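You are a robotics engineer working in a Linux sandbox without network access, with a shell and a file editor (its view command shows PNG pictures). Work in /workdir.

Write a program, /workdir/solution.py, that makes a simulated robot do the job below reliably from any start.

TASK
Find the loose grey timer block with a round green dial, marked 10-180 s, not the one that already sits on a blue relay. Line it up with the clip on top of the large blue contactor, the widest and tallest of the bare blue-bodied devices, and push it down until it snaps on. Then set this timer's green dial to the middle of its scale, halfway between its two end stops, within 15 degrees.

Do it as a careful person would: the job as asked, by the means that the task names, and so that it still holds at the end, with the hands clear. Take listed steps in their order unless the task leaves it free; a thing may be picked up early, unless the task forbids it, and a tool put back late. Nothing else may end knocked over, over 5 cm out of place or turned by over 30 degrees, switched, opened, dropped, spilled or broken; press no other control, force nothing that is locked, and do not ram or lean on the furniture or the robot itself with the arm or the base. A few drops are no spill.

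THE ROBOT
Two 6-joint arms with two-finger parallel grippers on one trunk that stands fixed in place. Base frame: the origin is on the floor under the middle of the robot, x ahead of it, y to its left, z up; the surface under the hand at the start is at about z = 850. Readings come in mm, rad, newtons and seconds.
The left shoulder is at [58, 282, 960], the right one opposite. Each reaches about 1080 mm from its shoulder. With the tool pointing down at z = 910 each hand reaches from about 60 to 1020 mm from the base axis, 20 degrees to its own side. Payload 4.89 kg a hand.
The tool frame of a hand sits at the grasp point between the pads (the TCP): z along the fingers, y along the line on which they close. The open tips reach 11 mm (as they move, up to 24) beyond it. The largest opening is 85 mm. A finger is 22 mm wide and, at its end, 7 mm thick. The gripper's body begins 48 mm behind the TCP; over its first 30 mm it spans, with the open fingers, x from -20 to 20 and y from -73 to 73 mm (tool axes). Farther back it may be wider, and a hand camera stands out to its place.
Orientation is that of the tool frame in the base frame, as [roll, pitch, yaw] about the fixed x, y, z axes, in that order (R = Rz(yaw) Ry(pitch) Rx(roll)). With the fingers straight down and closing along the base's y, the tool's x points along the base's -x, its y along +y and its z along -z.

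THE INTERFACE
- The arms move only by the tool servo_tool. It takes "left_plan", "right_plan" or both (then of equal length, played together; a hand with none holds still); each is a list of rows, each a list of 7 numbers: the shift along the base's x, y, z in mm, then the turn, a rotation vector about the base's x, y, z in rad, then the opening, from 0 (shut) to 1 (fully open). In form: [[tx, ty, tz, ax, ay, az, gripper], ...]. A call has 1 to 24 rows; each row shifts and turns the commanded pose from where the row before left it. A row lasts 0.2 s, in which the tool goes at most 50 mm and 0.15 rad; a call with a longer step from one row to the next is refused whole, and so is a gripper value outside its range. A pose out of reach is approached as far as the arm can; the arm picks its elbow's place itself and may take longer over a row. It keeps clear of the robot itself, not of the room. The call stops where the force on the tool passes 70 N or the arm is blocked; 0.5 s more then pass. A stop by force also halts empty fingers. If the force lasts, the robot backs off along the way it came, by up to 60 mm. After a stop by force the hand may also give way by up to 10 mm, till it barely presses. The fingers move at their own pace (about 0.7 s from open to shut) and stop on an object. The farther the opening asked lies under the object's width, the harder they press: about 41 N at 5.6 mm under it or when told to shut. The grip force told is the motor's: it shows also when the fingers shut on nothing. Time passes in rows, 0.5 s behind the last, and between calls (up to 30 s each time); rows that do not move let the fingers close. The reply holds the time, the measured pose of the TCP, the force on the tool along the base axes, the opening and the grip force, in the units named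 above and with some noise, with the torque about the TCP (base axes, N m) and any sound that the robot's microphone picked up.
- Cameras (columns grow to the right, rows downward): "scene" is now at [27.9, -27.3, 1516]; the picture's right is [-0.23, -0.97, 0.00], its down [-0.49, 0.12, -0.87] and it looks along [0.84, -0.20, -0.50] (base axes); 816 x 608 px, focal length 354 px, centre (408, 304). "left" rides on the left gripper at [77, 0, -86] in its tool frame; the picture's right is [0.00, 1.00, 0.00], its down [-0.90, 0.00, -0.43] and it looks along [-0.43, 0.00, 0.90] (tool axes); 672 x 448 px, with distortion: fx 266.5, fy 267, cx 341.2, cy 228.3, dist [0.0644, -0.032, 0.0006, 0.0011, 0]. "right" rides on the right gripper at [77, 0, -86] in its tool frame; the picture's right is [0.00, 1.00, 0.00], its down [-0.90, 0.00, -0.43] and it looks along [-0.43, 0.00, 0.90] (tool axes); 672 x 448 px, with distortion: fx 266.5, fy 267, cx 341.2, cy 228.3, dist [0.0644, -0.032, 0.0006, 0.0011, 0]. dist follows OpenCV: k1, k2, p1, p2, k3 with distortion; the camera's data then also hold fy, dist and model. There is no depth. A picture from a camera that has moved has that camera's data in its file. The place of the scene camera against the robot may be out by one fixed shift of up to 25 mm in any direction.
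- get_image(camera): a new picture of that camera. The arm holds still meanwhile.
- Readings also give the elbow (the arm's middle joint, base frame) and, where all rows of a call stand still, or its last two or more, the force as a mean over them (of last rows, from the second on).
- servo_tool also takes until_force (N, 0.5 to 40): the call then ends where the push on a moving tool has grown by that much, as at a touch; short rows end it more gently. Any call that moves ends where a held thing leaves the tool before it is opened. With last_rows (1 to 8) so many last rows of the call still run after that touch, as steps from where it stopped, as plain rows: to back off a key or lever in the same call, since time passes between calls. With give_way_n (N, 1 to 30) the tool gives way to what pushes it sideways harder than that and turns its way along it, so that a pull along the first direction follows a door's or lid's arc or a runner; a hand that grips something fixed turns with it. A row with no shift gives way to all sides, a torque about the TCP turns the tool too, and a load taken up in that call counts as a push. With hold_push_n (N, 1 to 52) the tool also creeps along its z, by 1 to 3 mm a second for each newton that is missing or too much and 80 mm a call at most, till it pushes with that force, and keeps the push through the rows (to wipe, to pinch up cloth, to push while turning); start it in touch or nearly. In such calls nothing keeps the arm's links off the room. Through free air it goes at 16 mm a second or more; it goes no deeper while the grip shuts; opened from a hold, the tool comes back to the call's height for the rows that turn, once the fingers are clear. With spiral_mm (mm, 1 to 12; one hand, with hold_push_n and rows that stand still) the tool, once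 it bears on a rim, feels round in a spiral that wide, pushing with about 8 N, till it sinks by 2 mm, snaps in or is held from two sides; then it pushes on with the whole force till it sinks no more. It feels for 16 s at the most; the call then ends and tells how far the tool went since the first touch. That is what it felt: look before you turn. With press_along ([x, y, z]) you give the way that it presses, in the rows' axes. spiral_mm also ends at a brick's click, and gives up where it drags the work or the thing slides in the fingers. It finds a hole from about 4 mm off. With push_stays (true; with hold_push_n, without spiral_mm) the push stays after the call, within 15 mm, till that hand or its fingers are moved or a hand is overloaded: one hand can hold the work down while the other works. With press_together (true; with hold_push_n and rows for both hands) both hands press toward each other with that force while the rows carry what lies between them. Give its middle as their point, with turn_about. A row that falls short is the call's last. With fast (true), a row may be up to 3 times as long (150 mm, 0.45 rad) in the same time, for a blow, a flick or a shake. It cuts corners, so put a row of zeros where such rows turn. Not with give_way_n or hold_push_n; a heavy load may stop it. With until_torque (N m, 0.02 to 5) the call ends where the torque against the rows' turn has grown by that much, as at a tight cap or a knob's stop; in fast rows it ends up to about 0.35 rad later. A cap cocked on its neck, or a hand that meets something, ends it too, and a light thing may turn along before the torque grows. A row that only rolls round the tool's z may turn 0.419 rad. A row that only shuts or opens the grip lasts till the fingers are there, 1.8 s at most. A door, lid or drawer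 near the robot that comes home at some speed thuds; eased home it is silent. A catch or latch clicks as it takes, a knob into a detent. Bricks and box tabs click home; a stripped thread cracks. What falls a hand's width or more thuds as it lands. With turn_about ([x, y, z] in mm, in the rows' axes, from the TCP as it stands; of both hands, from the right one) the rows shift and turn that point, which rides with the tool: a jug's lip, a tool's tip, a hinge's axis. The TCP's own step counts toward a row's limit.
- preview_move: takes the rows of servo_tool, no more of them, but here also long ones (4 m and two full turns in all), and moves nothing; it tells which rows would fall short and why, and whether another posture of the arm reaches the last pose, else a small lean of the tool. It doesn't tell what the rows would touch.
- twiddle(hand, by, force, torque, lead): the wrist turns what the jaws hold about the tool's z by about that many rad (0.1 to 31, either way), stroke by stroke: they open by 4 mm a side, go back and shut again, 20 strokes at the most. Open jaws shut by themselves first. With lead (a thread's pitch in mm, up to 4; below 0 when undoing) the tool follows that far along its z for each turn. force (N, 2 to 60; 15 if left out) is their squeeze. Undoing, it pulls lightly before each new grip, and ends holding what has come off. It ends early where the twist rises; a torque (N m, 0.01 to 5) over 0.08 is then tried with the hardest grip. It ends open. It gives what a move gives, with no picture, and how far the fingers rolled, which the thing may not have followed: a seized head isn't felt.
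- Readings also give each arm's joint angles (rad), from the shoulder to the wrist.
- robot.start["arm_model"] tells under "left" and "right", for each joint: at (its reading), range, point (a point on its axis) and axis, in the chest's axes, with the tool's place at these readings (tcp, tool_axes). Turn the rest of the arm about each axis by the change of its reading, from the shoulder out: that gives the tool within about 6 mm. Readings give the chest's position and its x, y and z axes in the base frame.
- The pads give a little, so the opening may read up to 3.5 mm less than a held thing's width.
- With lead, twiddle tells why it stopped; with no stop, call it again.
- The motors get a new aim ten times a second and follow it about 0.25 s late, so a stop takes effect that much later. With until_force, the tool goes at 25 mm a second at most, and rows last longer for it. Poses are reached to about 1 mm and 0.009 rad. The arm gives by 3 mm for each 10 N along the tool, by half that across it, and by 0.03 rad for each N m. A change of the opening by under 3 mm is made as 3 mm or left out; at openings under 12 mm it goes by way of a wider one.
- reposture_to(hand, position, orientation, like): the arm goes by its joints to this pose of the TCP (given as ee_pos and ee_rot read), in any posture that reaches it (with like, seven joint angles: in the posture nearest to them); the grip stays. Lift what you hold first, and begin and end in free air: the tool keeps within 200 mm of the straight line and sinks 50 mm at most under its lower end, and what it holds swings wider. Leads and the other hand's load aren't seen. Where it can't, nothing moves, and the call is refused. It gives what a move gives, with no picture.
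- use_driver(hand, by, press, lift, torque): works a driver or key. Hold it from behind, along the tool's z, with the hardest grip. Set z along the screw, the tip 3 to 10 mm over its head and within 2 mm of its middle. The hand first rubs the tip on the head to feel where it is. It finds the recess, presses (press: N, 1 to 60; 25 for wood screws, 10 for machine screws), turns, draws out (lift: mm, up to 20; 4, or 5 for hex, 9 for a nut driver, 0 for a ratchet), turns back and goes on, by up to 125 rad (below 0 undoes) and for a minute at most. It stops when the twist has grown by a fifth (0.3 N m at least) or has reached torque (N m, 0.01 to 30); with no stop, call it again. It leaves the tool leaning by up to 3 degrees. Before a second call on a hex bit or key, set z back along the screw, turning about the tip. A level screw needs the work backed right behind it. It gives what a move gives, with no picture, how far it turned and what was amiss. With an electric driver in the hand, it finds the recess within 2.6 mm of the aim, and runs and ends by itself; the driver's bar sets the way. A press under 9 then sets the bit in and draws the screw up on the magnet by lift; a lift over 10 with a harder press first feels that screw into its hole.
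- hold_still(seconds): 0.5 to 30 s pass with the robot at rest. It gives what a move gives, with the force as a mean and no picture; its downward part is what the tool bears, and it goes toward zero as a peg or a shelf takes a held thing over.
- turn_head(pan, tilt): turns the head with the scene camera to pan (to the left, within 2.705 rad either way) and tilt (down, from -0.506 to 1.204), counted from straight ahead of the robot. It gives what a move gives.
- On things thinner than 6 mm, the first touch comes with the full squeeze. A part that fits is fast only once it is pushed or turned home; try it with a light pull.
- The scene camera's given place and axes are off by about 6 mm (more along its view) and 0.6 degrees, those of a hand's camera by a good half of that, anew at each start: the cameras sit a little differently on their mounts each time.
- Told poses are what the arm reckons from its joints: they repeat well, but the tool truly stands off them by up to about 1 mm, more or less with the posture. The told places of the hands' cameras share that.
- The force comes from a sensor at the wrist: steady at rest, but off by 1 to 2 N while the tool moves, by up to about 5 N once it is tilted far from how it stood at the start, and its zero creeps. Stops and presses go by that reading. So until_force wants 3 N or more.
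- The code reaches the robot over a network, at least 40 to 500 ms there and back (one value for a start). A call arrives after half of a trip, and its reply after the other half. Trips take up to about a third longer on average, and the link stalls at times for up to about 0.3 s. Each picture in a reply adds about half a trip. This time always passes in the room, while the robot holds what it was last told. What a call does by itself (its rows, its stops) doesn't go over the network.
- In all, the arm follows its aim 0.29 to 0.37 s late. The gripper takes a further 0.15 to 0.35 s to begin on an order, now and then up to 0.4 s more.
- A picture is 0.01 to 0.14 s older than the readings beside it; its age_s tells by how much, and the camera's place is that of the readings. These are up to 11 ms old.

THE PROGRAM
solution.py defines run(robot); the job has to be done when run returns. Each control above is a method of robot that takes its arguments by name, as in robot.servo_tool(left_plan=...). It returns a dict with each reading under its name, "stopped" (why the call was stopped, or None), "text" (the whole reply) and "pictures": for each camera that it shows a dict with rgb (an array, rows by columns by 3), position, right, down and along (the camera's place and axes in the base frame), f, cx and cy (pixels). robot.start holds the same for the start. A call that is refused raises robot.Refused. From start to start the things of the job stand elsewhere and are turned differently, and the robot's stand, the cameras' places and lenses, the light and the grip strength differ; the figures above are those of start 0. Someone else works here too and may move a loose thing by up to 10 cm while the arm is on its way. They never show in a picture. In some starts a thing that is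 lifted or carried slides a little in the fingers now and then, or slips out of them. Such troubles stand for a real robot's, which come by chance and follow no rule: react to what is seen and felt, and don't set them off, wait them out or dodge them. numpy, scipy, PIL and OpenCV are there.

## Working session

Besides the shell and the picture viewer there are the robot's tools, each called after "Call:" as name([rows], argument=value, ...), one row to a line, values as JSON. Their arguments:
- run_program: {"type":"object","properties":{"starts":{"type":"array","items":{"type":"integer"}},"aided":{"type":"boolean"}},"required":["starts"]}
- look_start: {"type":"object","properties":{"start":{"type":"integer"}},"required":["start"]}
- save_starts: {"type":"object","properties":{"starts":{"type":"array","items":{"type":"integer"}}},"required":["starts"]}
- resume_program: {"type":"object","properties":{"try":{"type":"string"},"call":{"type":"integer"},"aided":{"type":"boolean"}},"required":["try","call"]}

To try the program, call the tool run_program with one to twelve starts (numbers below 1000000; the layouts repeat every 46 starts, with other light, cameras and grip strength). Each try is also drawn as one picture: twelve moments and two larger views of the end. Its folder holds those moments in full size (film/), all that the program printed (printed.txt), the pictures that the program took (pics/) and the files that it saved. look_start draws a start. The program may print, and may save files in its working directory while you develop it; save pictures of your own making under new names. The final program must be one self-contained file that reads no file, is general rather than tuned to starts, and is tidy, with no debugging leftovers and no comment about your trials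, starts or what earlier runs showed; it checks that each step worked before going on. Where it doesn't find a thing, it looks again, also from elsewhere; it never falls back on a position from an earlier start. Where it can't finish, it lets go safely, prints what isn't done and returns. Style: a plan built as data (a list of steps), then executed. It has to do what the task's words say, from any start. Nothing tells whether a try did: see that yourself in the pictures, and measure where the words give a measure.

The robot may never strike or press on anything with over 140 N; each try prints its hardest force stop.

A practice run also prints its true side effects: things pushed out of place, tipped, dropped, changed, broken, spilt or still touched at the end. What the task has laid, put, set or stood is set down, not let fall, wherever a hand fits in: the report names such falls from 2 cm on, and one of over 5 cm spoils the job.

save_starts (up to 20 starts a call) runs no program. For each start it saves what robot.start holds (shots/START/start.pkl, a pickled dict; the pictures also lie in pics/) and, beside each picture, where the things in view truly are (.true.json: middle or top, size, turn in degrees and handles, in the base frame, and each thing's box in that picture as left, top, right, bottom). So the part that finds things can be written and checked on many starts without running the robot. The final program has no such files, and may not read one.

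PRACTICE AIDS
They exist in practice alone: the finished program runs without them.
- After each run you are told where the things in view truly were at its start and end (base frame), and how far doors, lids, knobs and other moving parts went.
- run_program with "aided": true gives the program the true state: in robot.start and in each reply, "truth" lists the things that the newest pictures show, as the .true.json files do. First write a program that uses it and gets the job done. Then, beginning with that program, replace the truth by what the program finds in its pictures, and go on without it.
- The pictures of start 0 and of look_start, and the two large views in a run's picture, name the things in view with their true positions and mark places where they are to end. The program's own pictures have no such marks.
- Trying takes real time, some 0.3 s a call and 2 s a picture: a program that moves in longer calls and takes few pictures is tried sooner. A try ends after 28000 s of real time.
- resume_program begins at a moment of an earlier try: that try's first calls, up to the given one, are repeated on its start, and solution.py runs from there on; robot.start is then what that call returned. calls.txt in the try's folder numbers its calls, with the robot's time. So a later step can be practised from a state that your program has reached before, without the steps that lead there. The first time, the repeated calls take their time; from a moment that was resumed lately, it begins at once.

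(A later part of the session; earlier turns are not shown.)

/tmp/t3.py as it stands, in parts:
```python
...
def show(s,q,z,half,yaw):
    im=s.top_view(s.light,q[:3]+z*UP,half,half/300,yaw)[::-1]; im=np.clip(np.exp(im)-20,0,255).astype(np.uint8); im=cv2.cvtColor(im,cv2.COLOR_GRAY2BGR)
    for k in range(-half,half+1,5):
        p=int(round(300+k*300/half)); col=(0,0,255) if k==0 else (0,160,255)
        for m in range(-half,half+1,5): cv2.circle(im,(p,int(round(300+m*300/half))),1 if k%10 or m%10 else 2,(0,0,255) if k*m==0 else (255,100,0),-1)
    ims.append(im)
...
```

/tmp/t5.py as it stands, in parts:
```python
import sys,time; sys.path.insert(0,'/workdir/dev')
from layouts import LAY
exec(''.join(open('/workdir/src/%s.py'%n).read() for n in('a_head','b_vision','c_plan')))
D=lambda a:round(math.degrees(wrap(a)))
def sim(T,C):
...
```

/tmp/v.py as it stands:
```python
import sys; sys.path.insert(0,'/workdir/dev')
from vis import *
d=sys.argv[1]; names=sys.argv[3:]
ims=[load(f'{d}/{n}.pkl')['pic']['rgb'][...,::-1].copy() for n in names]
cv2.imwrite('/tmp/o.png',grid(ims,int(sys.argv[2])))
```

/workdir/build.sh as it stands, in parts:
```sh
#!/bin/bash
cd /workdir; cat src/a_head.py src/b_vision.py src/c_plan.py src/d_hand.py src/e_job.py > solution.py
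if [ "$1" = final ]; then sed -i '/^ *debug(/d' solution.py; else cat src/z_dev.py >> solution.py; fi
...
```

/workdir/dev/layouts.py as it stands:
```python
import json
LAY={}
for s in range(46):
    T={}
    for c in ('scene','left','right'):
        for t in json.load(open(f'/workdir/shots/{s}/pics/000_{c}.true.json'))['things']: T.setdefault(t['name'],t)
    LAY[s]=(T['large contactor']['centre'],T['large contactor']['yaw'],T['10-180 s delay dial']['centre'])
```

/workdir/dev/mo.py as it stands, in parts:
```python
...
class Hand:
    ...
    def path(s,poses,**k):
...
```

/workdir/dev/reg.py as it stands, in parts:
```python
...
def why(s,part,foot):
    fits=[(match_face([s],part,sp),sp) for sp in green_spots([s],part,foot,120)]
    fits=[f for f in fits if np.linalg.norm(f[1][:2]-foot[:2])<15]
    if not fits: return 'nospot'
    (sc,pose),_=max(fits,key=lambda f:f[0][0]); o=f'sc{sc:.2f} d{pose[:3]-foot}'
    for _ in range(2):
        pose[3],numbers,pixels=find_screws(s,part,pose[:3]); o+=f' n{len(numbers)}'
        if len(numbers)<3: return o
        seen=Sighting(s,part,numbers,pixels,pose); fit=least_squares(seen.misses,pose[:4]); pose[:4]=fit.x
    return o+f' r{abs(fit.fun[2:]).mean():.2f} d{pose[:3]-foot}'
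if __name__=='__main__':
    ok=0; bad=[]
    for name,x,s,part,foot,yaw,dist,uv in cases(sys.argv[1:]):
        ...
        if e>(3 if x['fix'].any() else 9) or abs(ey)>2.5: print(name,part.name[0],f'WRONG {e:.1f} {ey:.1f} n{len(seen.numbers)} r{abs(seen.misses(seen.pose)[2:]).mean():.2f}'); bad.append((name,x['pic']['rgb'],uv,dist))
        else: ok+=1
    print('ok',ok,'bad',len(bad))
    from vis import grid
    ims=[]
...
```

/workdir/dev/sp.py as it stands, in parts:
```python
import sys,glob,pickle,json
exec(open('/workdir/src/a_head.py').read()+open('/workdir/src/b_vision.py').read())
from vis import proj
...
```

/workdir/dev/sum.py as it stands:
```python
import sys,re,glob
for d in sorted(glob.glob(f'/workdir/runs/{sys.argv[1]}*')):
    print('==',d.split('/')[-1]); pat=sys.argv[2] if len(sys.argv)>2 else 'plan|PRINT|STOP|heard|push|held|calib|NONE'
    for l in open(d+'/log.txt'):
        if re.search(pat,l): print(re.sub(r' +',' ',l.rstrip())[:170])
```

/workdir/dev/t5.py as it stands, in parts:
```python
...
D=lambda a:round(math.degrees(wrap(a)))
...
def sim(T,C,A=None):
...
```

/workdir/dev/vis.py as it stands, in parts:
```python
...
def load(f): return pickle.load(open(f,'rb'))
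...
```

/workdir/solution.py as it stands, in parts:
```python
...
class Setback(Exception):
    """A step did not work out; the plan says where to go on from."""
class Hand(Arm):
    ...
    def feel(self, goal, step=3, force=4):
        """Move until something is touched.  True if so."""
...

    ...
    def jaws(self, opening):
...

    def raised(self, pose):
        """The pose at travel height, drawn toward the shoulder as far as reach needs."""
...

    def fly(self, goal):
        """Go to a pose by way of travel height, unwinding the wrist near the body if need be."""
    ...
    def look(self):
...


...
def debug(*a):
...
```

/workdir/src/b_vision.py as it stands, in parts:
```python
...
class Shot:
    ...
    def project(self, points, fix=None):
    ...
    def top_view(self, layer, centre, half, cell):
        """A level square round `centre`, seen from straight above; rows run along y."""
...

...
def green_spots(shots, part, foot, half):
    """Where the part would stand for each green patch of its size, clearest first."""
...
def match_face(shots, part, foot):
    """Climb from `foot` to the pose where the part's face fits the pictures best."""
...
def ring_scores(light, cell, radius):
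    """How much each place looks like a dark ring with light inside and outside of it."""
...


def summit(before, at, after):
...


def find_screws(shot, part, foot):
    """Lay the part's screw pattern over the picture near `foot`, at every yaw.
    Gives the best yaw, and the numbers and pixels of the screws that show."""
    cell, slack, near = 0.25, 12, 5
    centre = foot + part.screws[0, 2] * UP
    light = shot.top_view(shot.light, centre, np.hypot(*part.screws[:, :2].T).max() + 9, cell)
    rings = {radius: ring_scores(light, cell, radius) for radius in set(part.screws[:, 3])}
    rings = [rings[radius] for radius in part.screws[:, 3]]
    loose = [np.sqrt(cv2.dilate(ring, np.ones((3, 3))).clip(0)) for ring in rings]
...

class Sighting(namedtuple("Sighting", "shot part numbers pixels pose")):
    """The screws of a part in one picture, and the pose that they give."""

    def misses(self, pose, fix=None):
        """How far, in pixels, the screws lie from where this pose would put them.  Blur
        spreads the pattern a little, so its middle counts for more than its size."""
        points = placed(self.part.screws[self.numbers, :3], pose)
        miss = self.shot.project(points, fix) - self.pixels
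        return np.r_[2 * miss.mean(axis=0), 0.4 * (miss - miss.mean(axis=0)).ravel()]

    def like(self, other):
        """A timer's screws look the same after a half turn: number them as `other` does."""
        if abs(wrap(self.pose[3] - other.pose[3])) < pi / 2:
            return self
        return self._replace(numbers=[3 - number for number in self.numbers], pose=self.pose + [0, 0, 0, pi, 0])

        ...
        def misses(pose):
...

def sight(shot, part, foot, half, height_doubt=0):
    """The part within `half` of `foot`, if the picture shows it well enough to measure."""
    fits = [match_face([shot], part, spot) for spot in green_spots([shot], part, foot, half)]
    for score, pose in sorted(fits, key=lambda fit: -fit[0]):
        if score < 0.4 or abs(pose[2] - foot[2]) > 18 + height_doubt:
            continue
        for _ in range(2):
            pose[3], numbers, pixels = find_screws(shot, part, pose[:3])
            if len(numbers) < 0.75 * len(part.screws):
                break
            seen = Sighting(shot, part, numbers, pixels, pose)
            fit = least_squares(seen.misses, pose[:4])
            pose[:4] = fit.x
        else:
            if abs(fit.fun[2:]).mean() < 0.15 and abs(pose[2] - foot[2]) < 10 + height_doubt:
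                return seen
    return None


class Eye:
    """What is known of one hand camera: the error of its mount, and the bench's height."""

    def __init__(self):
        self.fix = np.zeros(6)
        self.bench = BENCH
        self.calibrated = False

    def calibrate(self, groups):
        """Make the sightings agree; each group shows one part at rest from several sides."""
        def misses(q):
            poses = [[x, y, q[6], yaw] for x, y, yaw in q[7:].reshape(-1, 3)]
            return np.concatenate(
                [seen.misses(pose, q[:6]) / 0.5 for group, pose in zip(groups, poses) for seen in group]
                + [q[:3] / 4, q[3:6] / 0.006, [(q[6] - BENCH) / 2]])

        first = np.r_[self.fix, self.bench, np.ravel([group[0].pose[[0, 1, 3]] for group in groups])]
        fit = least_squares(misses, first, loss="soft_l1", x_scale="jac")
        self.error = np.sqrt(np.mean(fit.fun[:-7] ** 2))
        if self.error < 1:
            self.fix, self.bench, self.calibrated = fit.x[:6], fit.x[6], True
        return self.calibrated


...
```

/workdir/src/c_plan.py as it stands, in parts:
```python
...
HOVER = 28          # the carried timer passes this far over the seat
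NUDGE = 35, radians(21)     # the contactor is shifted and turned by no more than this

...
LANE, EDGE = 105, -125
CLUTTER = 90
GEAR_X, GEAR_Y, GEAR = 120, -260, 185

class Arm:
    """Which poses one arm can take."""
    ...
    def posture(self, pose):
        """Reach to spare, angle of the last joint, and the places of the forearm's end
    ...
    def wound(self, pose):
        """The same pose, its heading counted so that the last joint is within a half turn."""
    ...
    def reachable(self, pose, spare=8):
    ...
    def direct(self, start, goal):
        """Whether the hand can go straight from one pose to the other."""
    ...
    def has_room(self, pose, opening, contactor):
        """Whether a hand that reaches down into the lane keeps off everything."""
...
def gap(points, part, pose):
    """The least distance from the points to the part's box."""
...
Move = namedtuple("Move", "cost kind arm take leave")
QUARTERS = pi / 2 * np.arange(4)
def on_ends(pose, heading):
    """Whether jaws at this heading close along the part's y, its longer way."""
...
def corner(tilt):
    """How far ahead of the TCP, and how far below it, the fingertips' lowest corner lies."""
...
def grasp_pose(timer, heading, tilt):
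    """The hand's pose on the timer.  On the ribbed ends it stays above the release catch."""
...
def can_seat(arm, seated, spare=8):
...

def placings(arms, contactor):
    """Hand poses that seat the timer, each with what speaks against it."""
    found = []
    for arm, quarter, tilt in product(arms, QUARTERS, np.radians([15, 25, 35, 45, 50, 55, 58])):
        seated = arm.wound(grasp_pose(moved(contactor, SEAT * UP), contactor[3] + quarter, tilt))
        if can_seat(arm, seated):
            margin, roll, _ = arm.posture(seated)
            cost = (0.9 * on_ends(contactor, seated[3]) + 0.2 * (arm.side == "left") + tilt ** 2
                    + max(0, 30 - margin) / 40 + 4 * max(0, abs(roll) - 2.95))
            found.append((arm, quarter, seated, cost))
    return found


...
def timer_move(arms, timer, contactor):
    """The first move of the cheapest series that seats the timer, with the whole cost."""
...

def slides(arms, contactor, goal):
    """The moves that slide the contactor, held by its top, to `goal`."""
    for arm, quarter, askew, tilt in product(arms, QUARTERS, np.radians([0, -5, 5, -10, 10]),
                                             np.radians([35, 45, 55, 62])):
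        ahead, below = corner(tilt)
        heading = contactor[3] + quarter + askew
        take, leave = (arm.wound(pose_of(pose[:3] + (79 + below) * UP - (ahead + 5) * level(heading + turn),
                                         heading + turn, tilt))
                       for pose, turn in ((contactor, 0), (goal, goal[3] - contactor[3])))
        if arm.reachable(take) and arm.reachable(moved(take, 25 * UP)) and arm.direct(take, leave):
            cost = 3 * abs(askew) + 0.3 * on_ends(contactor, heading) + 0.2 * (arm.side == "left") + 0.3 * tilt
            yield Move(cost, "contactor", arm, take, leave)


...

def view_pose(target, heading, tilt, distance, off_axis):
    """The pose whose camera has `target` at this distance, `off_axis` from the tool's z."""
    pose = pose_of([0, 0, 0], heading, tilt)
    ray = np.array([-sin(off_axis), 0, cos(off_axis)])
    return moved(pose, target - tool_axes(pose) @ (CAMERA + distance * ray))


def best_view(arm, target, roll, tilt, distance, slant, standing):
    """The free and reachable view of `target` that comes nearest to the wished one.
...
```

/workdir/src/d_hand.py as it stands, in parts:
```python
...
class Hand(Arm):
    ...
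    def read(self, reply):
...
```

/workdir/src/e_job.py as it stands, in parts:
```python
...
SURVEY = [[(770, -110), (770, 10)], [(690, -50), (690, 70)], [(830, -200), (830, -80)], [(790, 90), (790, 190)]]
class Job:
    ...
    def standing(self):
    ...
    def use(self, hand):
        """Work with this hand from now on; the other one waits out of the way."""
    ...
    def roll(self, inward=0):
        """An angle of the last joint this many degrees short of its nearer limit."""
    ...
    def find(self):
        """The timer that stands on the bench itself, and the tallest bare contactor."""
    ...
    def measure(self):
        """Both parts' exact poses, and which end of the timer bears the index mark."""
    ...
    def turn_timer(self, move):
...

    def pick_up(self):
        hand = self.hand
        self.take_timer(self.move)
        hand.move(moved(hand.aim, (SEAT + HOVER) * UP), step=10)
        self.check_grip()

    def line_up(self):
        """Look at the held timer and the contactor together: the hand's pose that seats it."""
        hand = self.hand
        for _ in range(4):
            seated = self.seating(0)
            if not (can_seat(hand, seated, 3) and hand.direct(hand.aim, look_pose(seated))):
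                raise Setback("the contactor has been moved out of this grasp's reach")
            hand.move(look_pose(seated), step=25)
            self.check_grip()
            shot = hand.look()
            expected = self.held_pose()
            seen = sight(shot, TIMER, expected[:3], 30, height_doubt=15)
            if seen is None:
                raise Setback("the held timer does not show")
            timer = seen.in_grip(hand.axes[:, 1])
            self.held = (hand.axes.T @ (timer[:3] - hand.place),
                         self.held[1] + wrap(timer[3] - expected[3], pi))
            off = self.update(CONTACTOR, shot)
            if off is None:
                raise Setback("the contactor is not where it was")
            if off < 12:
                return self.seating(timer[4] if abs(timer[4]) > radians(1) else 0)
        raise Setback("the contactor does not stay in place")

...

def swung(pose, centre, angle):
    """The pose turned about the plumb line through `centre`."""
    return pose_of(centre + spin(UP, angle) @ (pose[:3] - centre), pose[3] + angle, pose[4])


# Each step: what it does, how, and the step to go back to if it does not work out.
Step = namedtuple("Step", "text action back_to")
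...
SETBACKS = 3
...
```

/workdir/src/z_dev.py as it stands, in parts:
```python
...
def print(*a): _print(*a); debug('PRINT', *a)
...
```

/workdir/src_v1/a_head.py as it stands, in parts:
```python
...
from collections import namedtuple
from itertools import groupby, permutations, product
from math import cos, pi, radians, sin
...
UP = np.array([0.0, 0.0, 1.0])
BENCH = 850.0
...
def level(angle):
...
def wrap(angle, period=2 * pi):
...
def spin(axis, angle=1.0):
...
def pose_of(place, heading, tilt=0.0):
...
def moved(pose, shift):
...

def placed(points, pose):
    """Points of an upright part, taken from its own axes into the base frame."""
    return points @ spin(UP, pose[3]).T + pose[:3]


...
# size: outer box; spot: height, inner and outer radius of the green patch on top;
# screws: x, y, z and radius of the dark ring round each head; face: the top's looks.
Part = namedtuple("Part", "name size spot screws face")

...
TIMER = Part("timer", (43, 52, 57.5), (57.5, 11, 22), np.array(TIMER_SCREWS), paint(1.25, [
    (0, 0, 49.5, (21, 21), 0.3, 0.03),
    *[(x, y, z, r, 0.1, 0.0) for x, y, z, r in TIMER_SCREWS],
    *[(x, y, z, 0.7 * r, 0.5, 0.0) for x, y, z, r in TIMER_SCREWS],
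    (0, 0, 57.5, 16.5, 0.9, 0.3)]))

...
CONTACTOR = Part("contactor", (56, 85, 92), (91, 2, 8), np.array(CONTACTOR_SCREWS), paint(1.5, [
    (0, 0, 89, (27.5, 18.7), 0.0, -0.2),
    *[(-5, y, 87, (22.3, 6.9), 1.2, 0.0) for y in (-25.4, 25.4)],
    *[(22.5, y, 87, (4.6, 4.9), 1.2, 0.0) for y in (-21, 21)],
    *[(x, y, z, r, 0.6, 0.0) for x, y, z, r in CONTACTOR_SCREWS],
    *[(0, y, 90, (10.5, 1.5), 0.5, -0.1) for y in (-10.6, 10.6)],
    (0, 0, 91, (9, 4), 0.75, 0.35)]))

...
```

View /tmp/o.png

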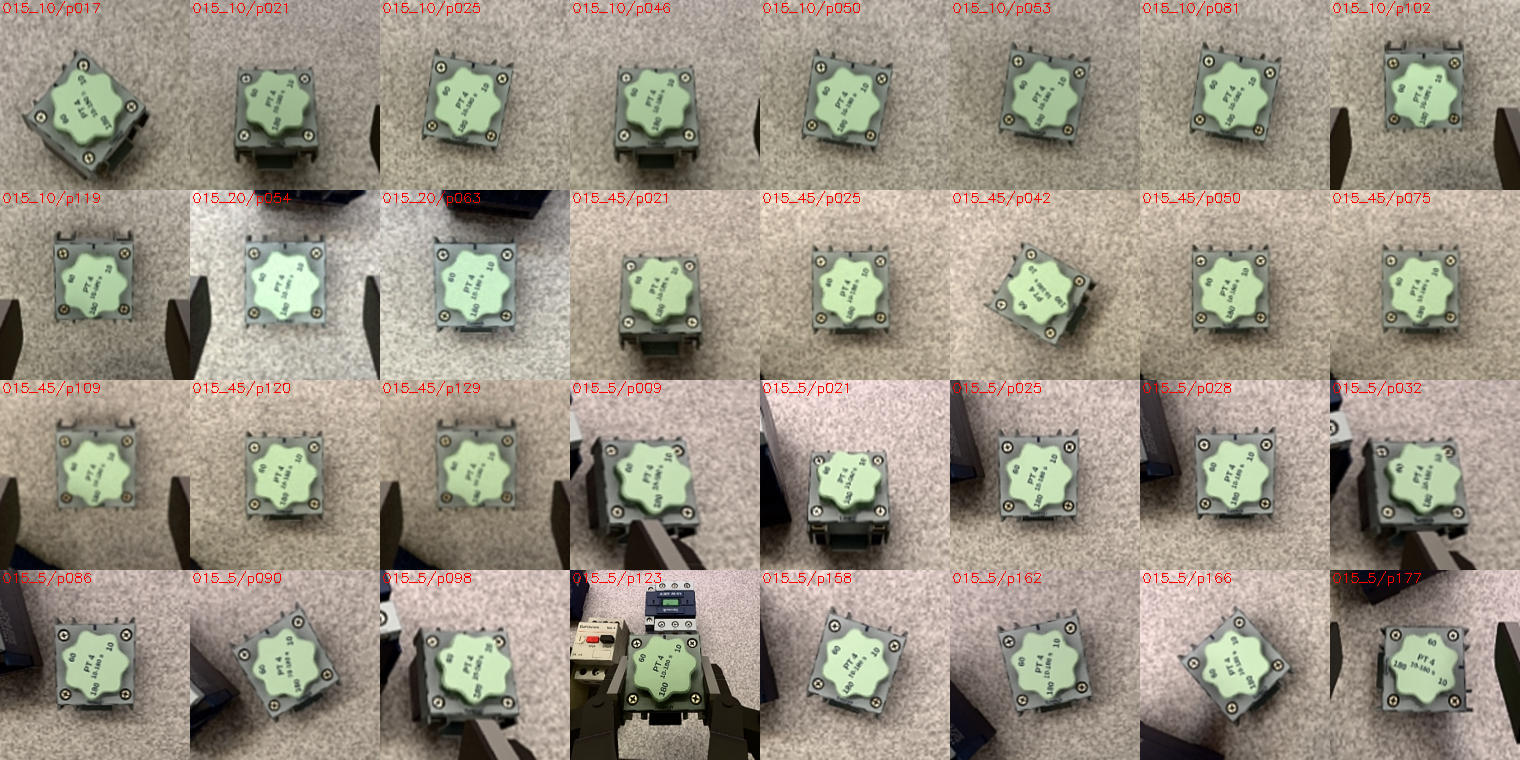

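```bash
cd /workdir && python3 - <<'E'
s=open('src/a_head.py').read()
s=s.replace("(0, 0, 57.5, 16.5, 0.9, 0.3)]))","(0, 0, 57.5, 17.5, 0.9, 0.3)]))")
open('src/a_head.py','w').write(s)
s=open('src/b_vision.py').read()
i=s.index("def find_screws"); j=s.index("class Sighting")
s=s[:i]+'''def find_screws(shot, part, foot, yaws, scales):
    """Lay the part's screw pattern over the picture near `foot`, at these yaws and sizes.
    Gives the best yaw, and the numbers and pixels of the screws that show."""
    cell, slack, near = 0.25, 12, 5
    centre = foot + part.screws[0, 2] * UP
    light = shot.top_view(shot.light, centre, np.hypot(*part.screws[:, :2].T).max() + 12, cell)
    rings = {radius: ring_scores(light, cell, radius) for radius in set(part.screws[:, 3])}
    rings = [rings[radius] for radius in part.screws[:, 3]]
    loose = [np.sqrt(cv2.dilate(ring, np.ones((3, 3))).clip(0)) for ring in rings]
    mid = len(light) // 2

    def around(layer, i, j, reach):
        return layer[j - reach:j + reach + 1, i - reach:i + reach + 1]

    def lay(yaw, scale):
        cells = np.rint(scale * part.screws[:, :2] @ spin(UP, yaw)[:2, :2].T / cell).astype(int) + mid
        total = sum(around(layer, *ij, slack) for layer, ij in zip(loose, cells)) / len(cells)
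        return total.max(), yaw, cells + np.unravel_index(total.argmax(), total.shape)[::-1] - slack

    score, yaw, cells = max((lay(*way) for way in product(yaws, scales)), key=lambda fit: fit[0])
    numbers, points = [], []
    for number, (i, j) in enumerate(cells):
        patch = around(rings[number], i, j, near)
        v, u = np.unravel_index(patch.argmax(), patch.shape)
        if 0 < min(u, v) and max(u, v) < 2 * near and patch[v, u] > max(0.04, 0.3 * score ** 2):
            offset = [i + u + summit(*patch[v, u - 1:u + 2]), j + v + summit(*patch[v - 1:v + 2, u])]
            numbers.append(number)
            points.append(centre + [*(np.array(offset) - near - mid) * cell, 0])
    return yaw, numbers, shot.project(np.reshape(points, (-1, 3)))


'''+s[j:]
i=s.index("def sight("); j=s.index("class Eye")
s=s[:i]+'''def fit_screws(shot, part, pose):
    """The sighting whose yaw is within an eighth of a turn of this pose's, if its screws show."""
    pose = pose.copy()
    for yaws, scales in ((np.arange(-45, 45, 1.5), np.arange(0.91, 1.1, 0.03)), ([-1, 0, 1], [1])):
        pose[3], numbers, pixels = find_screws(shot, part, pose[:3], pose[3] + np.radians(yaws), scales)
        if len(numbers) < 0.75 * len(part.screws):
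            return None
        seen = Sighting(shot, part, numbers, pixels, pose)
        pose[:4] = least_squares(seen.misses, pose[:4]).x
    return seen


def sight(shot, part, foot, half, height_doubt=0):
    """The part within `half` of `foot`, if the picture shows it well enough to measure."""
    fits = [match_face([shot], part, spot) for spot in green_spots([shot], part, foot, half)]
    for score, pose in sorted(fits, key=lambda fit: -fit[0]):
        if score > 0.4 and abs(pose[2] - foot[2]) < 20 + height_doubt:
            ways = [fit_screws(shot, part, pose + [0, 0, 0, turn, 0]) for turn in (0, part.near_twin)]
            seen = min(filter(None, ways), key=Sighting.doubt, default=None)
            if seen and seen.doubt() < 0.12 and abs(seen.pose[2] - foot[2]) < 12 + height_doubt:
                return seen
    return None


'''+s[j:]
s=s.replace('''    def like(self, other):''','''    def doubt(self):
        """The pattern's misfit, plus something for each screw that does not show."""
        return abs(self.misses(self.pose)[2:]).mean() + 0.25 * (1 - len(self.numbers) / len(self.part.screws))

    def like(self, other):''')
open('src/b_vision.py','w').write(s)
s=open('src/a_head.py').read()
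s=s.replace('''# screws: x, y, z and radius of the dark ring round each head; face: the top's looks.
Part = namedtuple("Part", "name size spot screws face")''','''# screws: x, y, z and radius of the dark ring round each head; face: the top's looks;
# near_twin: the turn after which the top looks nearly the same.
Part = namedtuple("Part", "name size spot screws face near_twin")''')
s=s.replace("(0, 0, 57.5, 17.5, 0.9, 0.3)]))","(0, 0, 57.5, 17.5, 0.9, 0.3)]), pi / 2)").replace("(0, 0, 91, (9, 4), 0.75, 0.35)]))","(0, 0, 91, (9, 4), 0.75, 0.35)]), pi)")
open('src/a_head.py','w').write(s)
s=open('dev/reg.py').read()
i=s.index("    for _ in range(2):"); j=s.index("if __name__")
s=s[:i]+'''    for t in(0,part.near_twin):
        seen=fit_screws(s,part,pose+[0,0,0,t,0]); o+=f' | n{len(seen.numbers)} r{seen.doubt():.2f} dz{seen.pose[2]-foot[2]:.0f}' if seen else ' | -'
    return o
'''+s[j:]
s=s.replace("else: ok+=1","else: ok+=1; Dz[part.name].append((seen.doubt(),e if x['fix'].any() else 0))").replace("ok=0; bad=[]","ok=0; bad=[]; Dz={'timer':[],'contactor':[]}")
s=s.replace("    from vis import grid","    for k,v in Dz.items(): print(k,len(v),np.percentile(v,[50,90,99],axis=0).round(3).tolist())\n    from vis import grid")
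open('dev/reg.py','w').write(s)
E
cd dev; time python3 reg.py 013 014 015 | cut -c1-130
```

```text
014_0/p013 t d235 [443 293] sc0.53 d[ -1.3  -2.4 -57.3] | - | -
014_15/p031 t WRONG 10.5 13.7 n3 r0.05
014_15/p070 c WRONG 10.0 -0.5 n8 r0.06
014_15/p183 c WRONG 10.3 -0.5 n8 r0.05
015_43/p013 t d233 [436 291] sc0.54 d[ 3.5  7.9 -4.8] | - | -
015_43/p021 c WRONG 9.4 -0.2 n8 r0.04
015_43/p033 c WRONG 3.6 0.1 n8 r0.02
015_43/p037 c WRONG 3.1 0.1 n8 r0.02
015_44/p071 c WRONG 9.6 1.1 n8 r0.02
ok 265 bad 9
timer 149 [[0.014, 0.264], [0.026, 1.184], [0.058, 1.657]]
contactor 116 [[0.02, 1.117], [0.038, 2.152], [0.082, 2.475]]
real	1m9.229s
user	1m7.080s
sys	0m1.813s
```

```bash
cd /workdir && sed -i 's/seen.doubt() < 0.12/seen.doubt() < 0.1/' src/b_vision.py && python3 - <<'E'
import sys,pickle; sys.path.insert(0,'/workdir/dev'); sys.argv=['x']
from t5 import *
np.set_printoptions(precision=0,suppress=True)
a=Arm('right'); H=np.array([780,-70,850])
print([j-H for j in a.posture(pose_of([1018.2,-89.8,976.7],radians(51),radians(55)))[2]])
d=pickle.load(open('runs/015_start10/p068.pkl','rb'))['last']; print(d['right_ee_pos'],np.array(d['right_elbow'])-H,d['right_joint angles'] if 'right_joint angles' in d else d.keys())
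E
python3 dev/sum.py 015_start44 'plan|PRINT|STOP|see|large' | head -14| cut -c1-130; python3 dev/sum.py 015_start5 'plan|PRINT|STOP|see c|large|held' | cut -c1-130; python3 dev/sum.py 015_start20 'plan|PRINT|STOP|took|heard' | cut -c1-190
```

```text
[array([  48., -311.,  196.]), array([  41., -177.,  196.]), array([ 113., -174.,  266.])]
[1027.9, -89.1, 989.1] [-328. -324.  271.] [0.049, 1.182, 0.0, 0.562, 2.522, 0.909, 2.573]
== 015_start44
[9s c4] truth pneum [880, -70, 875] y-90 t0 large [967, -70, 896] y-160 t0 dial -90 catch -0
[37s c28] see timer NONE
[41s c32] see timer [880.7 -69.5 850.2] y89.9 off 62.4
[46s c36] see contactor [968.5 -70.5 850.2] y-160.3 off 0.5
[46s c36] plan contactor left tilt 55 290>300
[85s c62] see contactor [968.1 -71. 851. ] y-160.2 off 3.3
[98s c71] truth pneum [880, -70, 875] y-90 t0 large [1035, -21, 896] y-160 t0 dial -90 catch -0
[98s c71] see contactor [1027.6 -27.9 851. ] y-158.9 off 74.4
[98s c71] plan None
[98s c71] PRINT Could not bring them within one arm's reach: the contactor is out of reach.
[108s c77] truth pneum [880, -70, 875] y-90 t0 large [1037, -19, 896] y-160 t0 dial -90 catch -0
[114s c82] see timer [880.4 -69.4 850.2] y-90.1 off 63.6
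[118s c86] see contactor [1037.7 -20.2 850.2] y-160.2 off 1.4
== 015_start5
[9s c4] truth pneum [880, -120, 875] y-90 t0 large [913, -47, 896] y103 t0 dial -90 catch -0
[11s c6] truth large [913, -47, 896] y103 t0 dial -90
[17s c9] truth pneum [880, -120, 875] y-90 t0 large [913, -47, 896] y103 t0 dial -90 catch -0
[23s c13] truth large [913, -47, 896] y103 t0 dial -90
[28s c17] truth pneum [880, -120, 875] y-90 t0 large [913, -47, 896] y103 t0 dial -90 catch -0
[51s c32] see contactor [911.7 -46.9 850.3] y103.2 off 3.5
[51s c32] plan contactor left tilt 35 13>3
[96s c58] see contactor [911. -46.2 850.6] y103.2 off 6.5
[96s c58] PRINT Could not bring them within one arm's reach: the contactor has been moved.
[110s c66] truth large [913, -47, 896] y103 t0 dial -90
[115s c69] truth pneum [880, -120, 875] y-90 t0 large [913, -47, 896] y103 t0 dial -90 catch -0
[126s c77] PRINT Could not measure them from close by: the timer's top does not show.
[136s c83] truth large [913, -47, 896] y103 t0 dial -90
[141s c86] truth pneum [880, -120, 875] y-90 t0 large [913, -47, 896] y103 t0 dial -90 catch -0
[160s c98] see contactor [911.6 -46.9 850.3] y103.2 off 1.7
[160s c98] plan contactor left tilt 35 13>3
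[172s c103] see contactor [911.2 -46.1 850.6] y103.2 off 1.0
[188s c112] truth pneum [880, -120, 875] y-90 t0 large [914, -47, 896] y93 t0 dial -90 catch -0
[188s c112] see contactor [911.7 -45.6 850.6] y93.1 off 7.8
[188s c112] plan seat right tilt 50 360>363
[214s c123] truth pneum [818, -49, 993] y-87 t0 large [914, -47, 896] y93 t0 dial -90 catch -0
[214s c123] see contactor [912.2 -46.7 850.3] y93.0 off 1.3
[214s c123] held [-21. -0. 28.4] -179.43 [816.9 -48.8 972.7] y-176.4 tilt 49.8>47.9
[245s c143] PRINT Could not snap it onto the contactor: the contactor has been moved out of this grasp's reach.
[262s c153] truth pneum [906, -127, 875] y-108 t0 large [921, -39, 896] y99 t0 dial -90 catch -0
[264s c155] truth large [921, -39, 896] y99 t0 dial -90
[271s c158] truth pneum [906, -127, 875] y-108 t0 large [921, -39, 896] y99 t0 dial -90 catch -0
[288s c170] see contactor [918.6 -38.9 850.3] y99.1 off 1.3
[288s c170] plan timer right tilt 45 72>97
[306s c177] PRINT Could not bring them within one arm's reach: the timer has been moved.
[310s c179] PRINT Not done: find the timer and the contactor; measure them from close by; bring them within one arm's reach; pick 
== 015_start20
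[52s c37] plan contactor right tilt 35 359>349
[72s c50] plan seat right tilt 25 360>354
[77s c54] PRINT Could not pick up the timer: the timer has been moved.
[94s c67] plan seat right tilt 25 360>354
[107s c74] took 42.80 [-12. -1.9 37.6]
[110s c75] STOP stopped in row 11 (right hand): the held thing left the tool; the commanded pose is now th [ 874.4 -121.7 986.9]
[110s c75] PRINT Could not pick up the timer: stopped in row 11 (right hand): the held thing left the tool; the commanded pose is now the measured one.
[134s c93] PRINT Could not find the timer and the contactor: the timer or the contactor is not in sight.
[161s c111] PRINT Could not find the timer and the contactor: the timer or the contactor is not in sight.
[165s c113] PRINT Not done: find the timer and the contactor; measure them from close by; bring them within one arm's reach; pick up the timer; snap it onto the contactor
```

View /workdir/runs/015_start10/film.png

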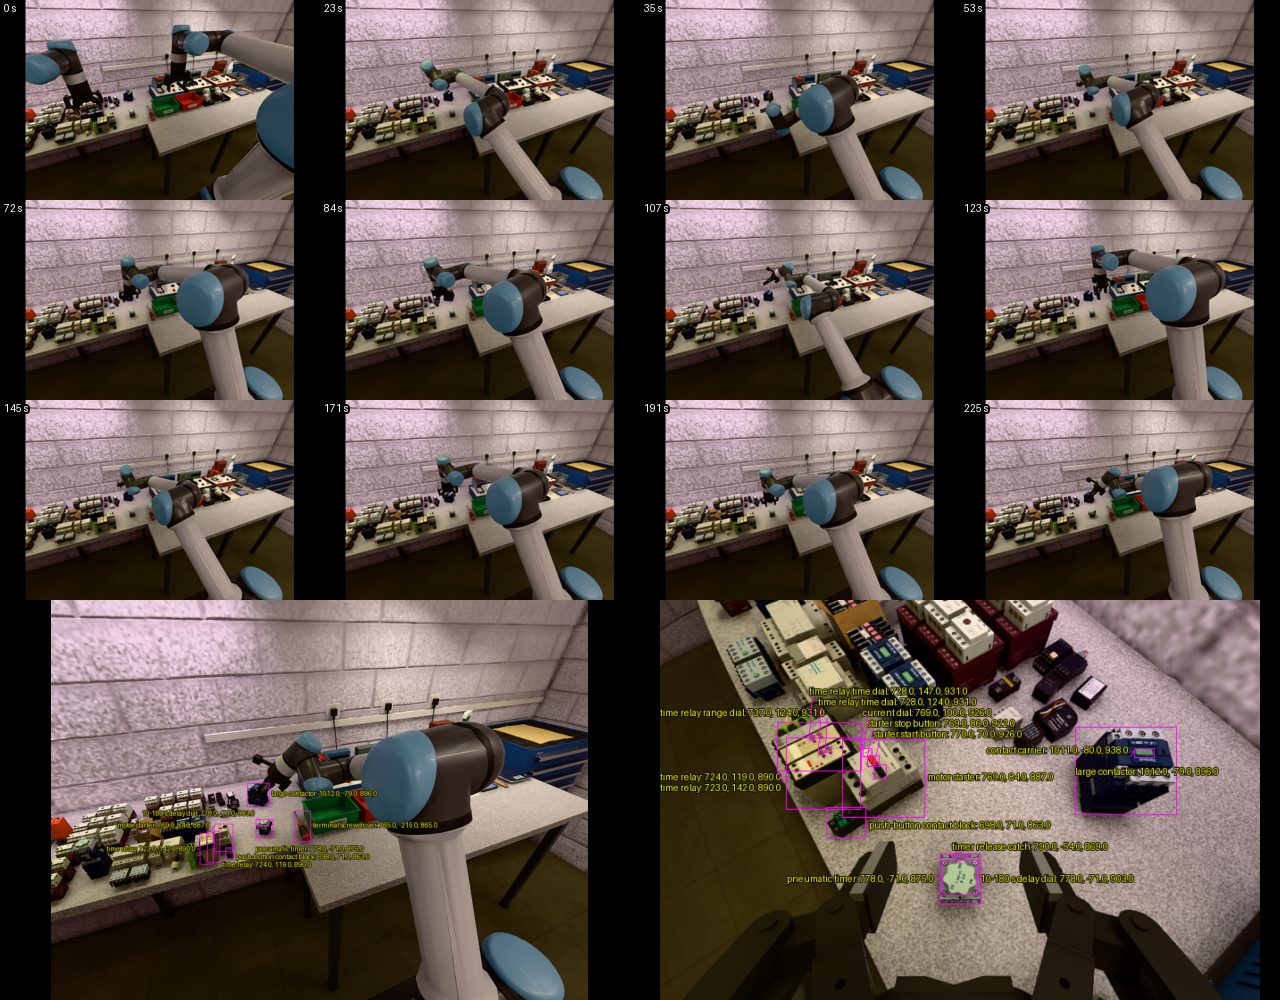

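```bash
cd /workdir && python3 dev/sum.py 015_start5 . | awk '/c112\]/{f=1} /c153\]/{f=0} f' | cut -c1-150; python3 /tmp/v.py runs/015_start5 2 p116 p123; ls runs/015_start5/*.pkl | tr '\n' ' ' | sed 's/runs.015_start5.//g' | cut -c100-
```

```text
[188s c112] truth pneum [880, -120, 875] y-90 t0 large [914, -47, 896] y93 t0 dial -90 catch -0
[188s c112] see contactor [911.7 -45.6 850.6] y93.1 off 7.8
[188s c112] plan seat right tilt 50 360>363
[194s c114] done bring them within one arm's reach
[200s c117] see timer [ 879.4 -119.9 850.3] y-90.2 off 0.5
[209s c120] took 42.80 [-23.5 1.1 31.7]
[212s c121] done pick up the timer
[214s c123] truth pneum [818, -49, 993] y-87 t0 large [914, -47, 896] y93 t0 dial -90 catch -0
[214s c123] see contactor [912.2 -46.7 850.3] y93.0 off 1.3
[214s c123] held [-21. -0. 28.4] -179.43 [816.9 -48.8 972.7] y-176.4 tilt 49.8>47.9
[224s c129] push [-0.3 3.3 5.6] [ 0.1 -0.1 0. ] False
[227s c131] push [-0.5 3.5 5.5] [ 0.5 -0.2 6.8] False
[230s c133] push [-0.7 3.5 5.5] [ 0.9 0.1 13.2] False
[233s c135] push [-0.7 3.7 5.5] [ 2.2 0.2 19.4] False
[236s c137] push [-0.6 3.7 5.1] [ 2.3 0. 23.4] False
[239s c139] push [-0.6 3.7 4.8] [ 3.5 0.3 29.3] False
[242s c141] push [-0.7 3.7 4.5] [ 2.6 -0.2 35. ] False
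[245s c143] PRINT Could not snap it onto the contactor: the contactor has been moved out of this grasp's reach.
p046.pkl p050.pkl p054.pkl p058.pkl p064.pkl p066.pkl p069.pkl p073.pkl p077.pkl p081.pkl p083.pkl p086.pkl p090.pkl p094.pkl p098.pkl p103.pkl p112.pkl p117.pkl p123.pkl p153.pkl p155.pkl p158.pkl p162.pkl p166.pkl p170.pkl p177.pkl Traceback (most recent call last):
  File "/tmp/v.py", line 4, in <module>
    ims=[load(f'{d}/{n}.pkl')['pic']['rgb'][...,::-1].copy() for n in names]
         ~~~~^^^^^^^^^^^^^^^^
  File "/workdir/dev/vis.py", line 26, in load
    def load(f): return pickle.load(open(f,'rb'))
                                    ~~~~^^^^^^^^
FileNotFoundError: [Errno 2] No such file or directory: 'runs/015_start5/p116.pkl'
```

View /tmp/o.png

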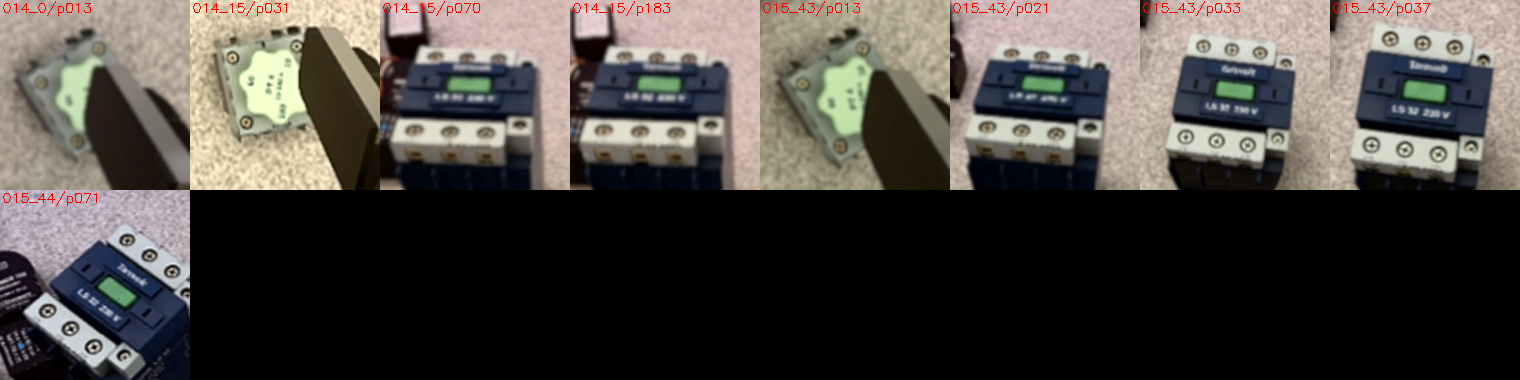

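```bash
cd /workdir && python3 - <<'E'
s=open('src/e_job.py').read()
s=s.replace("self.held[1] + wrap(timer[3] - expected[3], pi))","self.held[1] + wrap(timer[3] - expected[3], pi / 2))")
open('src/e_job.py','w').write(s)
s=open('src/c_plan.py').read()
s=s.replace("GEAR_X, GEAR_Y, GEAR = 120, -260, 185","GEAR_X, GEAR_Y, GEAR = 80, -250, 185")
open('src/c_plan.py','w').write(s)
E
python3 dev/t5.py 3 9 10 12 17 27 32 35 39 40 | tr '\n' '|' ; echo; cat > dev/t6.py <<'E'
import sys; sys.argv=sys.argv[:1]+sys.argv[1:]
from t5 import *
import random
random.seed(int(sys.argv[1])); n=0; bad=[]; nud=0
while n<int(sys.argv[2]):
    s=random.randrange(46); T,C=lay(s); r=random.uniform(50,100); a=random.uniform(0,2*pi); C[:3]+=r*level(a)
    dx,dy=(C-T)[:2]
    # keep off other things (rough)
    ok=np.hypot(dx,dy)>75 and dx>-95 and dy>(-100 if dx<60 else -130) and dx<340
    for (x,y,rr) in((-11,154,85),(-82,141,60),(195,102,55),(253,109,70),(328,111,60),(183,154,65),(82,238,80),(191,252,85),(-57,200,80)):
        ok&=np.hypot(dx-x,dy-y)>rr
    if not ok: continue
    n+=1; o=sim(T,C); nud+='C' in o
    if 'NONE' in o or 'LOOP' in o or 'dNone' in o: print(s,C[:2].round(),D(C[3]),(round(dx),round(dy)),o,flush=True)
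print(n,'nudged',nud)
E
cd dev; (python3 t6.py 1 100 > /tmp/a1.txt &  python3 t6.py 2 100 > /tmp/a2.txt; wait); cat /tmp/a1.txt /tmp/a2.txt
```

```text
3: rX15 0>-105, rX35 75>73 m51 d62 | 9: rY50 90>31 m24 d26 | 10: CrY55 -19>-19(30mm), rX15 0>-120, rX45 60>61 m18 d36 | 12: rX15 0>-95, rX25 85>79 m25 d68 | 17: CrY55 -13>-23(30mm), rX15 0>-80, rX45 100>62 m14 d42|27: rX15 0>-90, rX25 90>46 m41 d64 | 32: rX15 0>-80, rX35 100>43 m22 d46|35: rY15 90>95, lX45 5>20, rX50 20>34 m24 d30|39: rX15 0>-100, rX35 80>68 m28 d60 | 40: ClY55 -43>-43(30mm), rY15 90>125, rX35 35>37 m18 d32 | 
13 [1077.  -72.] 89 (247, -2)  NONE
35 [1153. -108.] 124 (273, 12)  NONE
40 [1097. -121.] -53 (317, -101)  NONE
19 [1100.  -83.] -97 (220, -63)  NONE
42 [1056. -101.] -124 (276, -31)  NONE
35 [1132. -183.] 124 (252, -63)  NONE
32 [1111. -127.] -47 (281, -57)  NONE
19 [1084.  -47.] -97 (204, -27)  NONE
13 [1075.  -46.] 89 (245, 24)  NONE
13 [1103.  -62.] 89 (273, 8)  NONE
43 [1083. -112.] -101 (253, -92)  NONE
100 nudged 9
32 [1090. -107.] -47 (260, -37)  NONE
43 [1110.  -34.] -101 (280, -14)  NONE
15 [1082.  -18.] -92 (202, 2)  NONE
40 [1087.  -75.] -53 (307, -55)  NONE
13 [1107.  -69.] 89 (277, 1)  NONE
42 [1052.  -60.] -124 (272, 10)  NONE
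43 [1105.   11.] -101 (275, 31)  NONE
9 [1112.  -68.] -149 (282, -48)  NONE
19 [1087.  -16.] -97 (207, 4)  NONE
100 nudged 8
```

```bash
cd /workdir && python3 - <<'E'
s=open('src/c_plan.py').read()
i=s.index("def slides("); j=s.index("def view_pose")
s=s[:i]+'''def top_grasps(arms, contactor):
    """The ways to hold the contactor by its top with the fingertips, the best first."""
    grasps = []
    for arm, quarter, askew, tilt, short in product(arms, QUARTERS, np.radians(range(-18, 19, 6)),
                                                    np.radians([35, 45, 55, 65]), (5, 18)):
        ahead, below = corner(tilt)
        square = contactor[3] + quarter
        place = contactor[:3] + (79 + below) * UP - short * level(square) - ahead * level(square + askew)
        take = arm.wound(pose_of(place, square + askew, tilt))
        if arm.reachable(take) and arm.reachable(moved(take, 25 * UP)):
            cost = (3 * abs(askew) + 0.3 * on_ends(contactor, square) + 0.2 * (arm.side == "left")
                    + 0.3 * tilt + short / 50)
            grasps.append(Move(cost, "contactor", arm, take, None))
    return sorted(grasps, key=lambda move: move.cost)


def nudges(arms, timer, contactor, nudged):
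    """Small slides of the contactor after which the timer can be seated, the least first."""
    grasps = top_grasps(arms, contactor)
    corners = placed(np.array(list(product((-1, 0, 1), (-1, 0, 1), [1]))) * TIMER.size / 2, timer)
    aside = abs(contactor[1] - arms[0].home[1])
    pulls = [(0, 0), *product((25, 41), pi + np.array([0, -0.5, 0.5, -1, 1]))]
    for turn, (pull, way) in sorted(product(np.radians([0, -10, 10, -17, 17, -24, 24]), pulls),
                                    key=lambda nudge: abs(nudge[0]) + nudge[1][0] / 60):
        change = pose_of(pull * level(way), turn)
        goal, total = contactor + change, nudged + change
        in_lane = not pull or abs(goal[1] - arms[0].home[1]) < max(LANE - 45, aside - 10)
        if (np.hypot(*total[:2]) > NUDGE[0] or abs(total[3]) > NUDGE[1] or not in_lane
                or gap(corners, CONTACTOR, goal) < 8 or not placings(arms, goal, 16)):
            continue
        for grasp in grasps:
            leave = moved(swung(grasp.take, contactor[:3], turn), change[:3])
            if grasp.arm.direct(grasp.take, leave):
                then = timer_move(arms, timer, goal)
                if then:
                    yield grasp._replace(cost=grasp.cost + then.cost + 2 * abs(turn) + pull / 30, leave=leave)
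                break


def next_move(arms, timer, contactor, nudged):
    """What to do next.  The contactor is touched only if the timer cannot be seated on it
    as it stands; `nudged` is how far it has been shifted and turned already."""
    return timer_move(arms, timer, contactor) or min(
        islice(nudges(arms, timer, contactor, nudged), 6), key=lambda move: move.cost, default=None)


def righting(arms, fallen, contactor):
    """The move that stands a fallen timer up in the lane: taken with its dial ahead, it is
    tipped back.  Failing that, the move that lays it there more handily."""
    moves = []
    for arm, quarter, tilt in product(arms, QUARTERS, np.radians(range(-25, 50, 10))):
        place = fallen[:3] + (4 + corner(abs(tilt))[1]) * UP + 13 * (quarter == 0) * level(fallen[3])
        take = arm.wound(pose_of(place, fallen[3] + quarter, tilt))
        if not (arm.reachable(take) and arm.has_room(take, 72, contactor)):
            continue
        for back, aside, heading, lean in product((0, 45), (0, -30, 30), np.radians(range(-180, 180, 15)),
                                                  [tilt, *np.radians([50, 58, 66])]):
            tip = lean - tilt
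            if tip and (quarter or tip < radians(60)):
                continue
            spot = arm.home + [-back, aside, 42 if tip else take[2] - fallen[2]]
            leave = arm.wound(pose_of(spot, heading, lean))
            cost = (abs(radians(80) - tip) if tip else 2 + abs(wrap(heading - quarter + radians(25))))
            moves.append(Move(cost + 0.3 * (arm.side == "left") + abs(aside) / 300, "timer", arm, take, leave))
    for move in sorted(moves, key=lambda move: move.cost):
        _, _, arm, take, leave = move
        if (arm.reachable(leave) and gap(leave[None, :3], CONTACTOR, contactor) > 45
                and arm.has_room(leave, 72, contactor) and arm.direct(moved(take, LIFT * UP), moved(leave, LIFT * UP))):
            return move
    return None


'''+s[j:]
s=s.replace("def placings(arms, contactor):","def placings(arms, contactor, spare=8):").replace("        if can_seat(arm, seated):","        if can_seat(arm, seated, spare):")
s=s.replace("NUDGE = 35, radians(21) ","LIFT = 95           # a fallen timer is carried this high\nNUDGE = 43, radians(25) ")
open('src/c_plan.py','w').write(s)
s=open('src/a_head.py').read()
s=s.replace("import groupby, permutations","import groupby, islice, permutations")
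s=s.replace('''def placed(points''','''def swung(pose, centre, angle):
    """The pose turned about the plumb line through `centre`."""
    return pose_of(centre + spin(UP, angle) @ (pose[:3] - centre), pose[3] + angle, pose[4])


def placed(points''')
open('src/a_head.py','w').write(s)
s=open('src/e_job.py').read()
i=s.index("def swung("); j=s.index("# Each step:")
s=s[:i]+s[j:]
s=s.replace('''    def pick_up(self):''','''    def stand_up(self, fallen):
        """One move toward having a fallen timer upright again."""
        move = righting(self.hands, fallen, self.poses["contactor"])
        debug('righting', move and (move.arm.side, move.take[:3], np.degrees(move.take[3:]), move.leave[:3], np.degrees(move.leave[3:])))
        if move is None:
            raise Setback("the timer has fallen where the hand has no room")
        self.use(move.arm)
        hand = self.hand
        hand.opening = 72
        hand.fly(moved(move.take, 75 * UP))
        if hand.feel(move.take, step=5, force=5):
            raise Setback("something is in the way of the fingers")
        hand.jaws(0)
        debug('fallen grip', hand.width)
        if hand.width < 35:
            raise Setback("the fallen timer is not in the jaws")
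        hand.move(moved(hand.aim, LIFT * UP), step=10)
        hand.move(moved(move.leave, LIFT * UP), step=15)
        hand.move(moved(move.leave, 25 * UP), step=10)
        hand.feel(moved(move.leave, -12 * UP))
        debug('set down', hand.place - move.leave[:3])
        hand.jaws(72)
        hand.move(moved(hand.aim, 60 * UP), step=15)

    def pick_up(self):''')
open('src/e_job.py','w').write(s)
E
cat > dev/lay_dev.py <<'E'

def _truth_lying():
    T=_R.truth; c=np.array(T['pneumatic timer']['centre'],float); d=np.array(T['10-180 s delay dial']['centre'],float)-c
    d/=np.linalg.norm(d); return pose_of([*(c+4*d)[:2],850],math.atan2(d[1],d[0])),d
def _views(job,tag):
    h=job.hand; h.opening=85
    for st in SURVEY[0]:
        h.fly(h.raised(pose_of([*st, BENCH + 260], radians(-15), radians(35)))); h.look()
    p,d=_truth_lying(); debug('LYING',tag,p[:3],math.degrees(p[3]),d)
    for roll,tilt,dist,sl in((5,25,170,0),(75,25,170,15),(5,45,170,25)):
        h.fly(best_view(h,p[:3]+46*UP,job.roll(roll),radians(tilt),dist,radians(sl),job.standing())); h.look()
    return p
def _tip(job,c,heading,t0,t1,z0):
    h=job.hand; h.opening=64
    take=h.wound(pose_of([c[0],c[1],850+z0],heading,t0))
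    h.fly(moved(take,70*UP)); h.feel(take,step=5,force=5); h.jaws(0); debug('w',h.width)
    h.move(moved(h.aim,25*UP)); h.move(h.aim+[0,0,0,0,t1-t0]); h.feel(moved(h.aim,-50*UP)); h.jaws(72); h.move(moved(h.aim,60*UP))
def _go(job):
    job.find(); job.measure(); h=job.hand
    for k,(turn,head) in enumerate(SEQ):
        t=job.poses['timer']; q=pi/2*round((radians(head)-t[3])/(pi/2))
        if turn:
            take=h.wound(grasp_pose(t,t[3]+q,radians(15))); job.turn_timer(Move(0,'timer',h,take,take+[0,0,0,radians(turn),0])); t=job.poses['timer']
        q=pi/2*round((0-t[3])/(pi/2))
        _tip(job,t,t[3]+q,radians(55),radians(-15),42)
        p=_views(job,k)
        if k==3:
            _tip(job,p,p[3],radians(55),radians(-15),32); _views(job,'upside'); return
        job.stand_up(p); job.find(); job.measure(); h=job.hand
SEQ=[(0,0),(-90,0),(-90,0),(-90,0)]
PLAN=[Step('dev',_go,_go)]; SETBACKS=0
E
./build.sh && cat dev/lay_dev.py >> solution.py; cd dev; (python3 t6.py 1 100 > /tmp/a1.txt &  python3 t6.py 2 100 > /tmp/a2.txt; wait); cat /tmp/a1.txt /tmp/a2.txt;  time python3 t5.py 5 10 17 20 40 43 44
```

```text
1236 solution.py
35 [1153. -108.] 124 (273, 12)  NONE
40 [1097. -121.] -53 (317, -101)  NONE
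19 [1100.  -83.] -97 (220, -63)  NONE
35 [1132. -183.] 124 (252, -63)  NONE
32 [1111. -127.] -47 (281, -57)  NONE
19 [1084.  -47.] -97 (204, -27)  NONE
13 [1103.  -62.] 89 (273, 8)  NONE
100 nudged 13
43 [1110.  -34.] -101 (280, -14)  NONE
15 [1082.  -18.] -92 (202, 2)  NONE
40 [1087.  -75.] -53 (307, -55)  NONE
13 [1107.  -69.] 89 (277, 1)  NONE
42 [1052.  -60.] -124 (272, 10)  NONE
43 [1105.   11.] -101 (275, 31)  NONE
9 [1112.  -68.] -149 (282, -48)  NONE
19 [1087.  -16.] -97 (207, 4)  NONE
100 nudged 9
5: ClX35 13>3(0mm), rX50 0>3 m134 d54
10: CrY55 -17>-17(41mm), rX15 0>-120, rX45 60>61 m29 d40 | 17: CrY55 -18>-28(25mm), rY15 90>120, rX55 30>62 m27 d40
20: CrX35 -3>-13(0mm), rX25 0>-7 m39 d48
40: ClY55 -53>-63(25mm), rY15 90>120, rX35 30>27 m18 d32 | 43: CrX55 -11>-1(0mm), rX55 0>-1 m23 d12 | 44: ClX55 -70>-60(0mm), rY35 90>30 m59 d58
real	0m10.163s
user	0m10.226s
sys	0m0.052s
```

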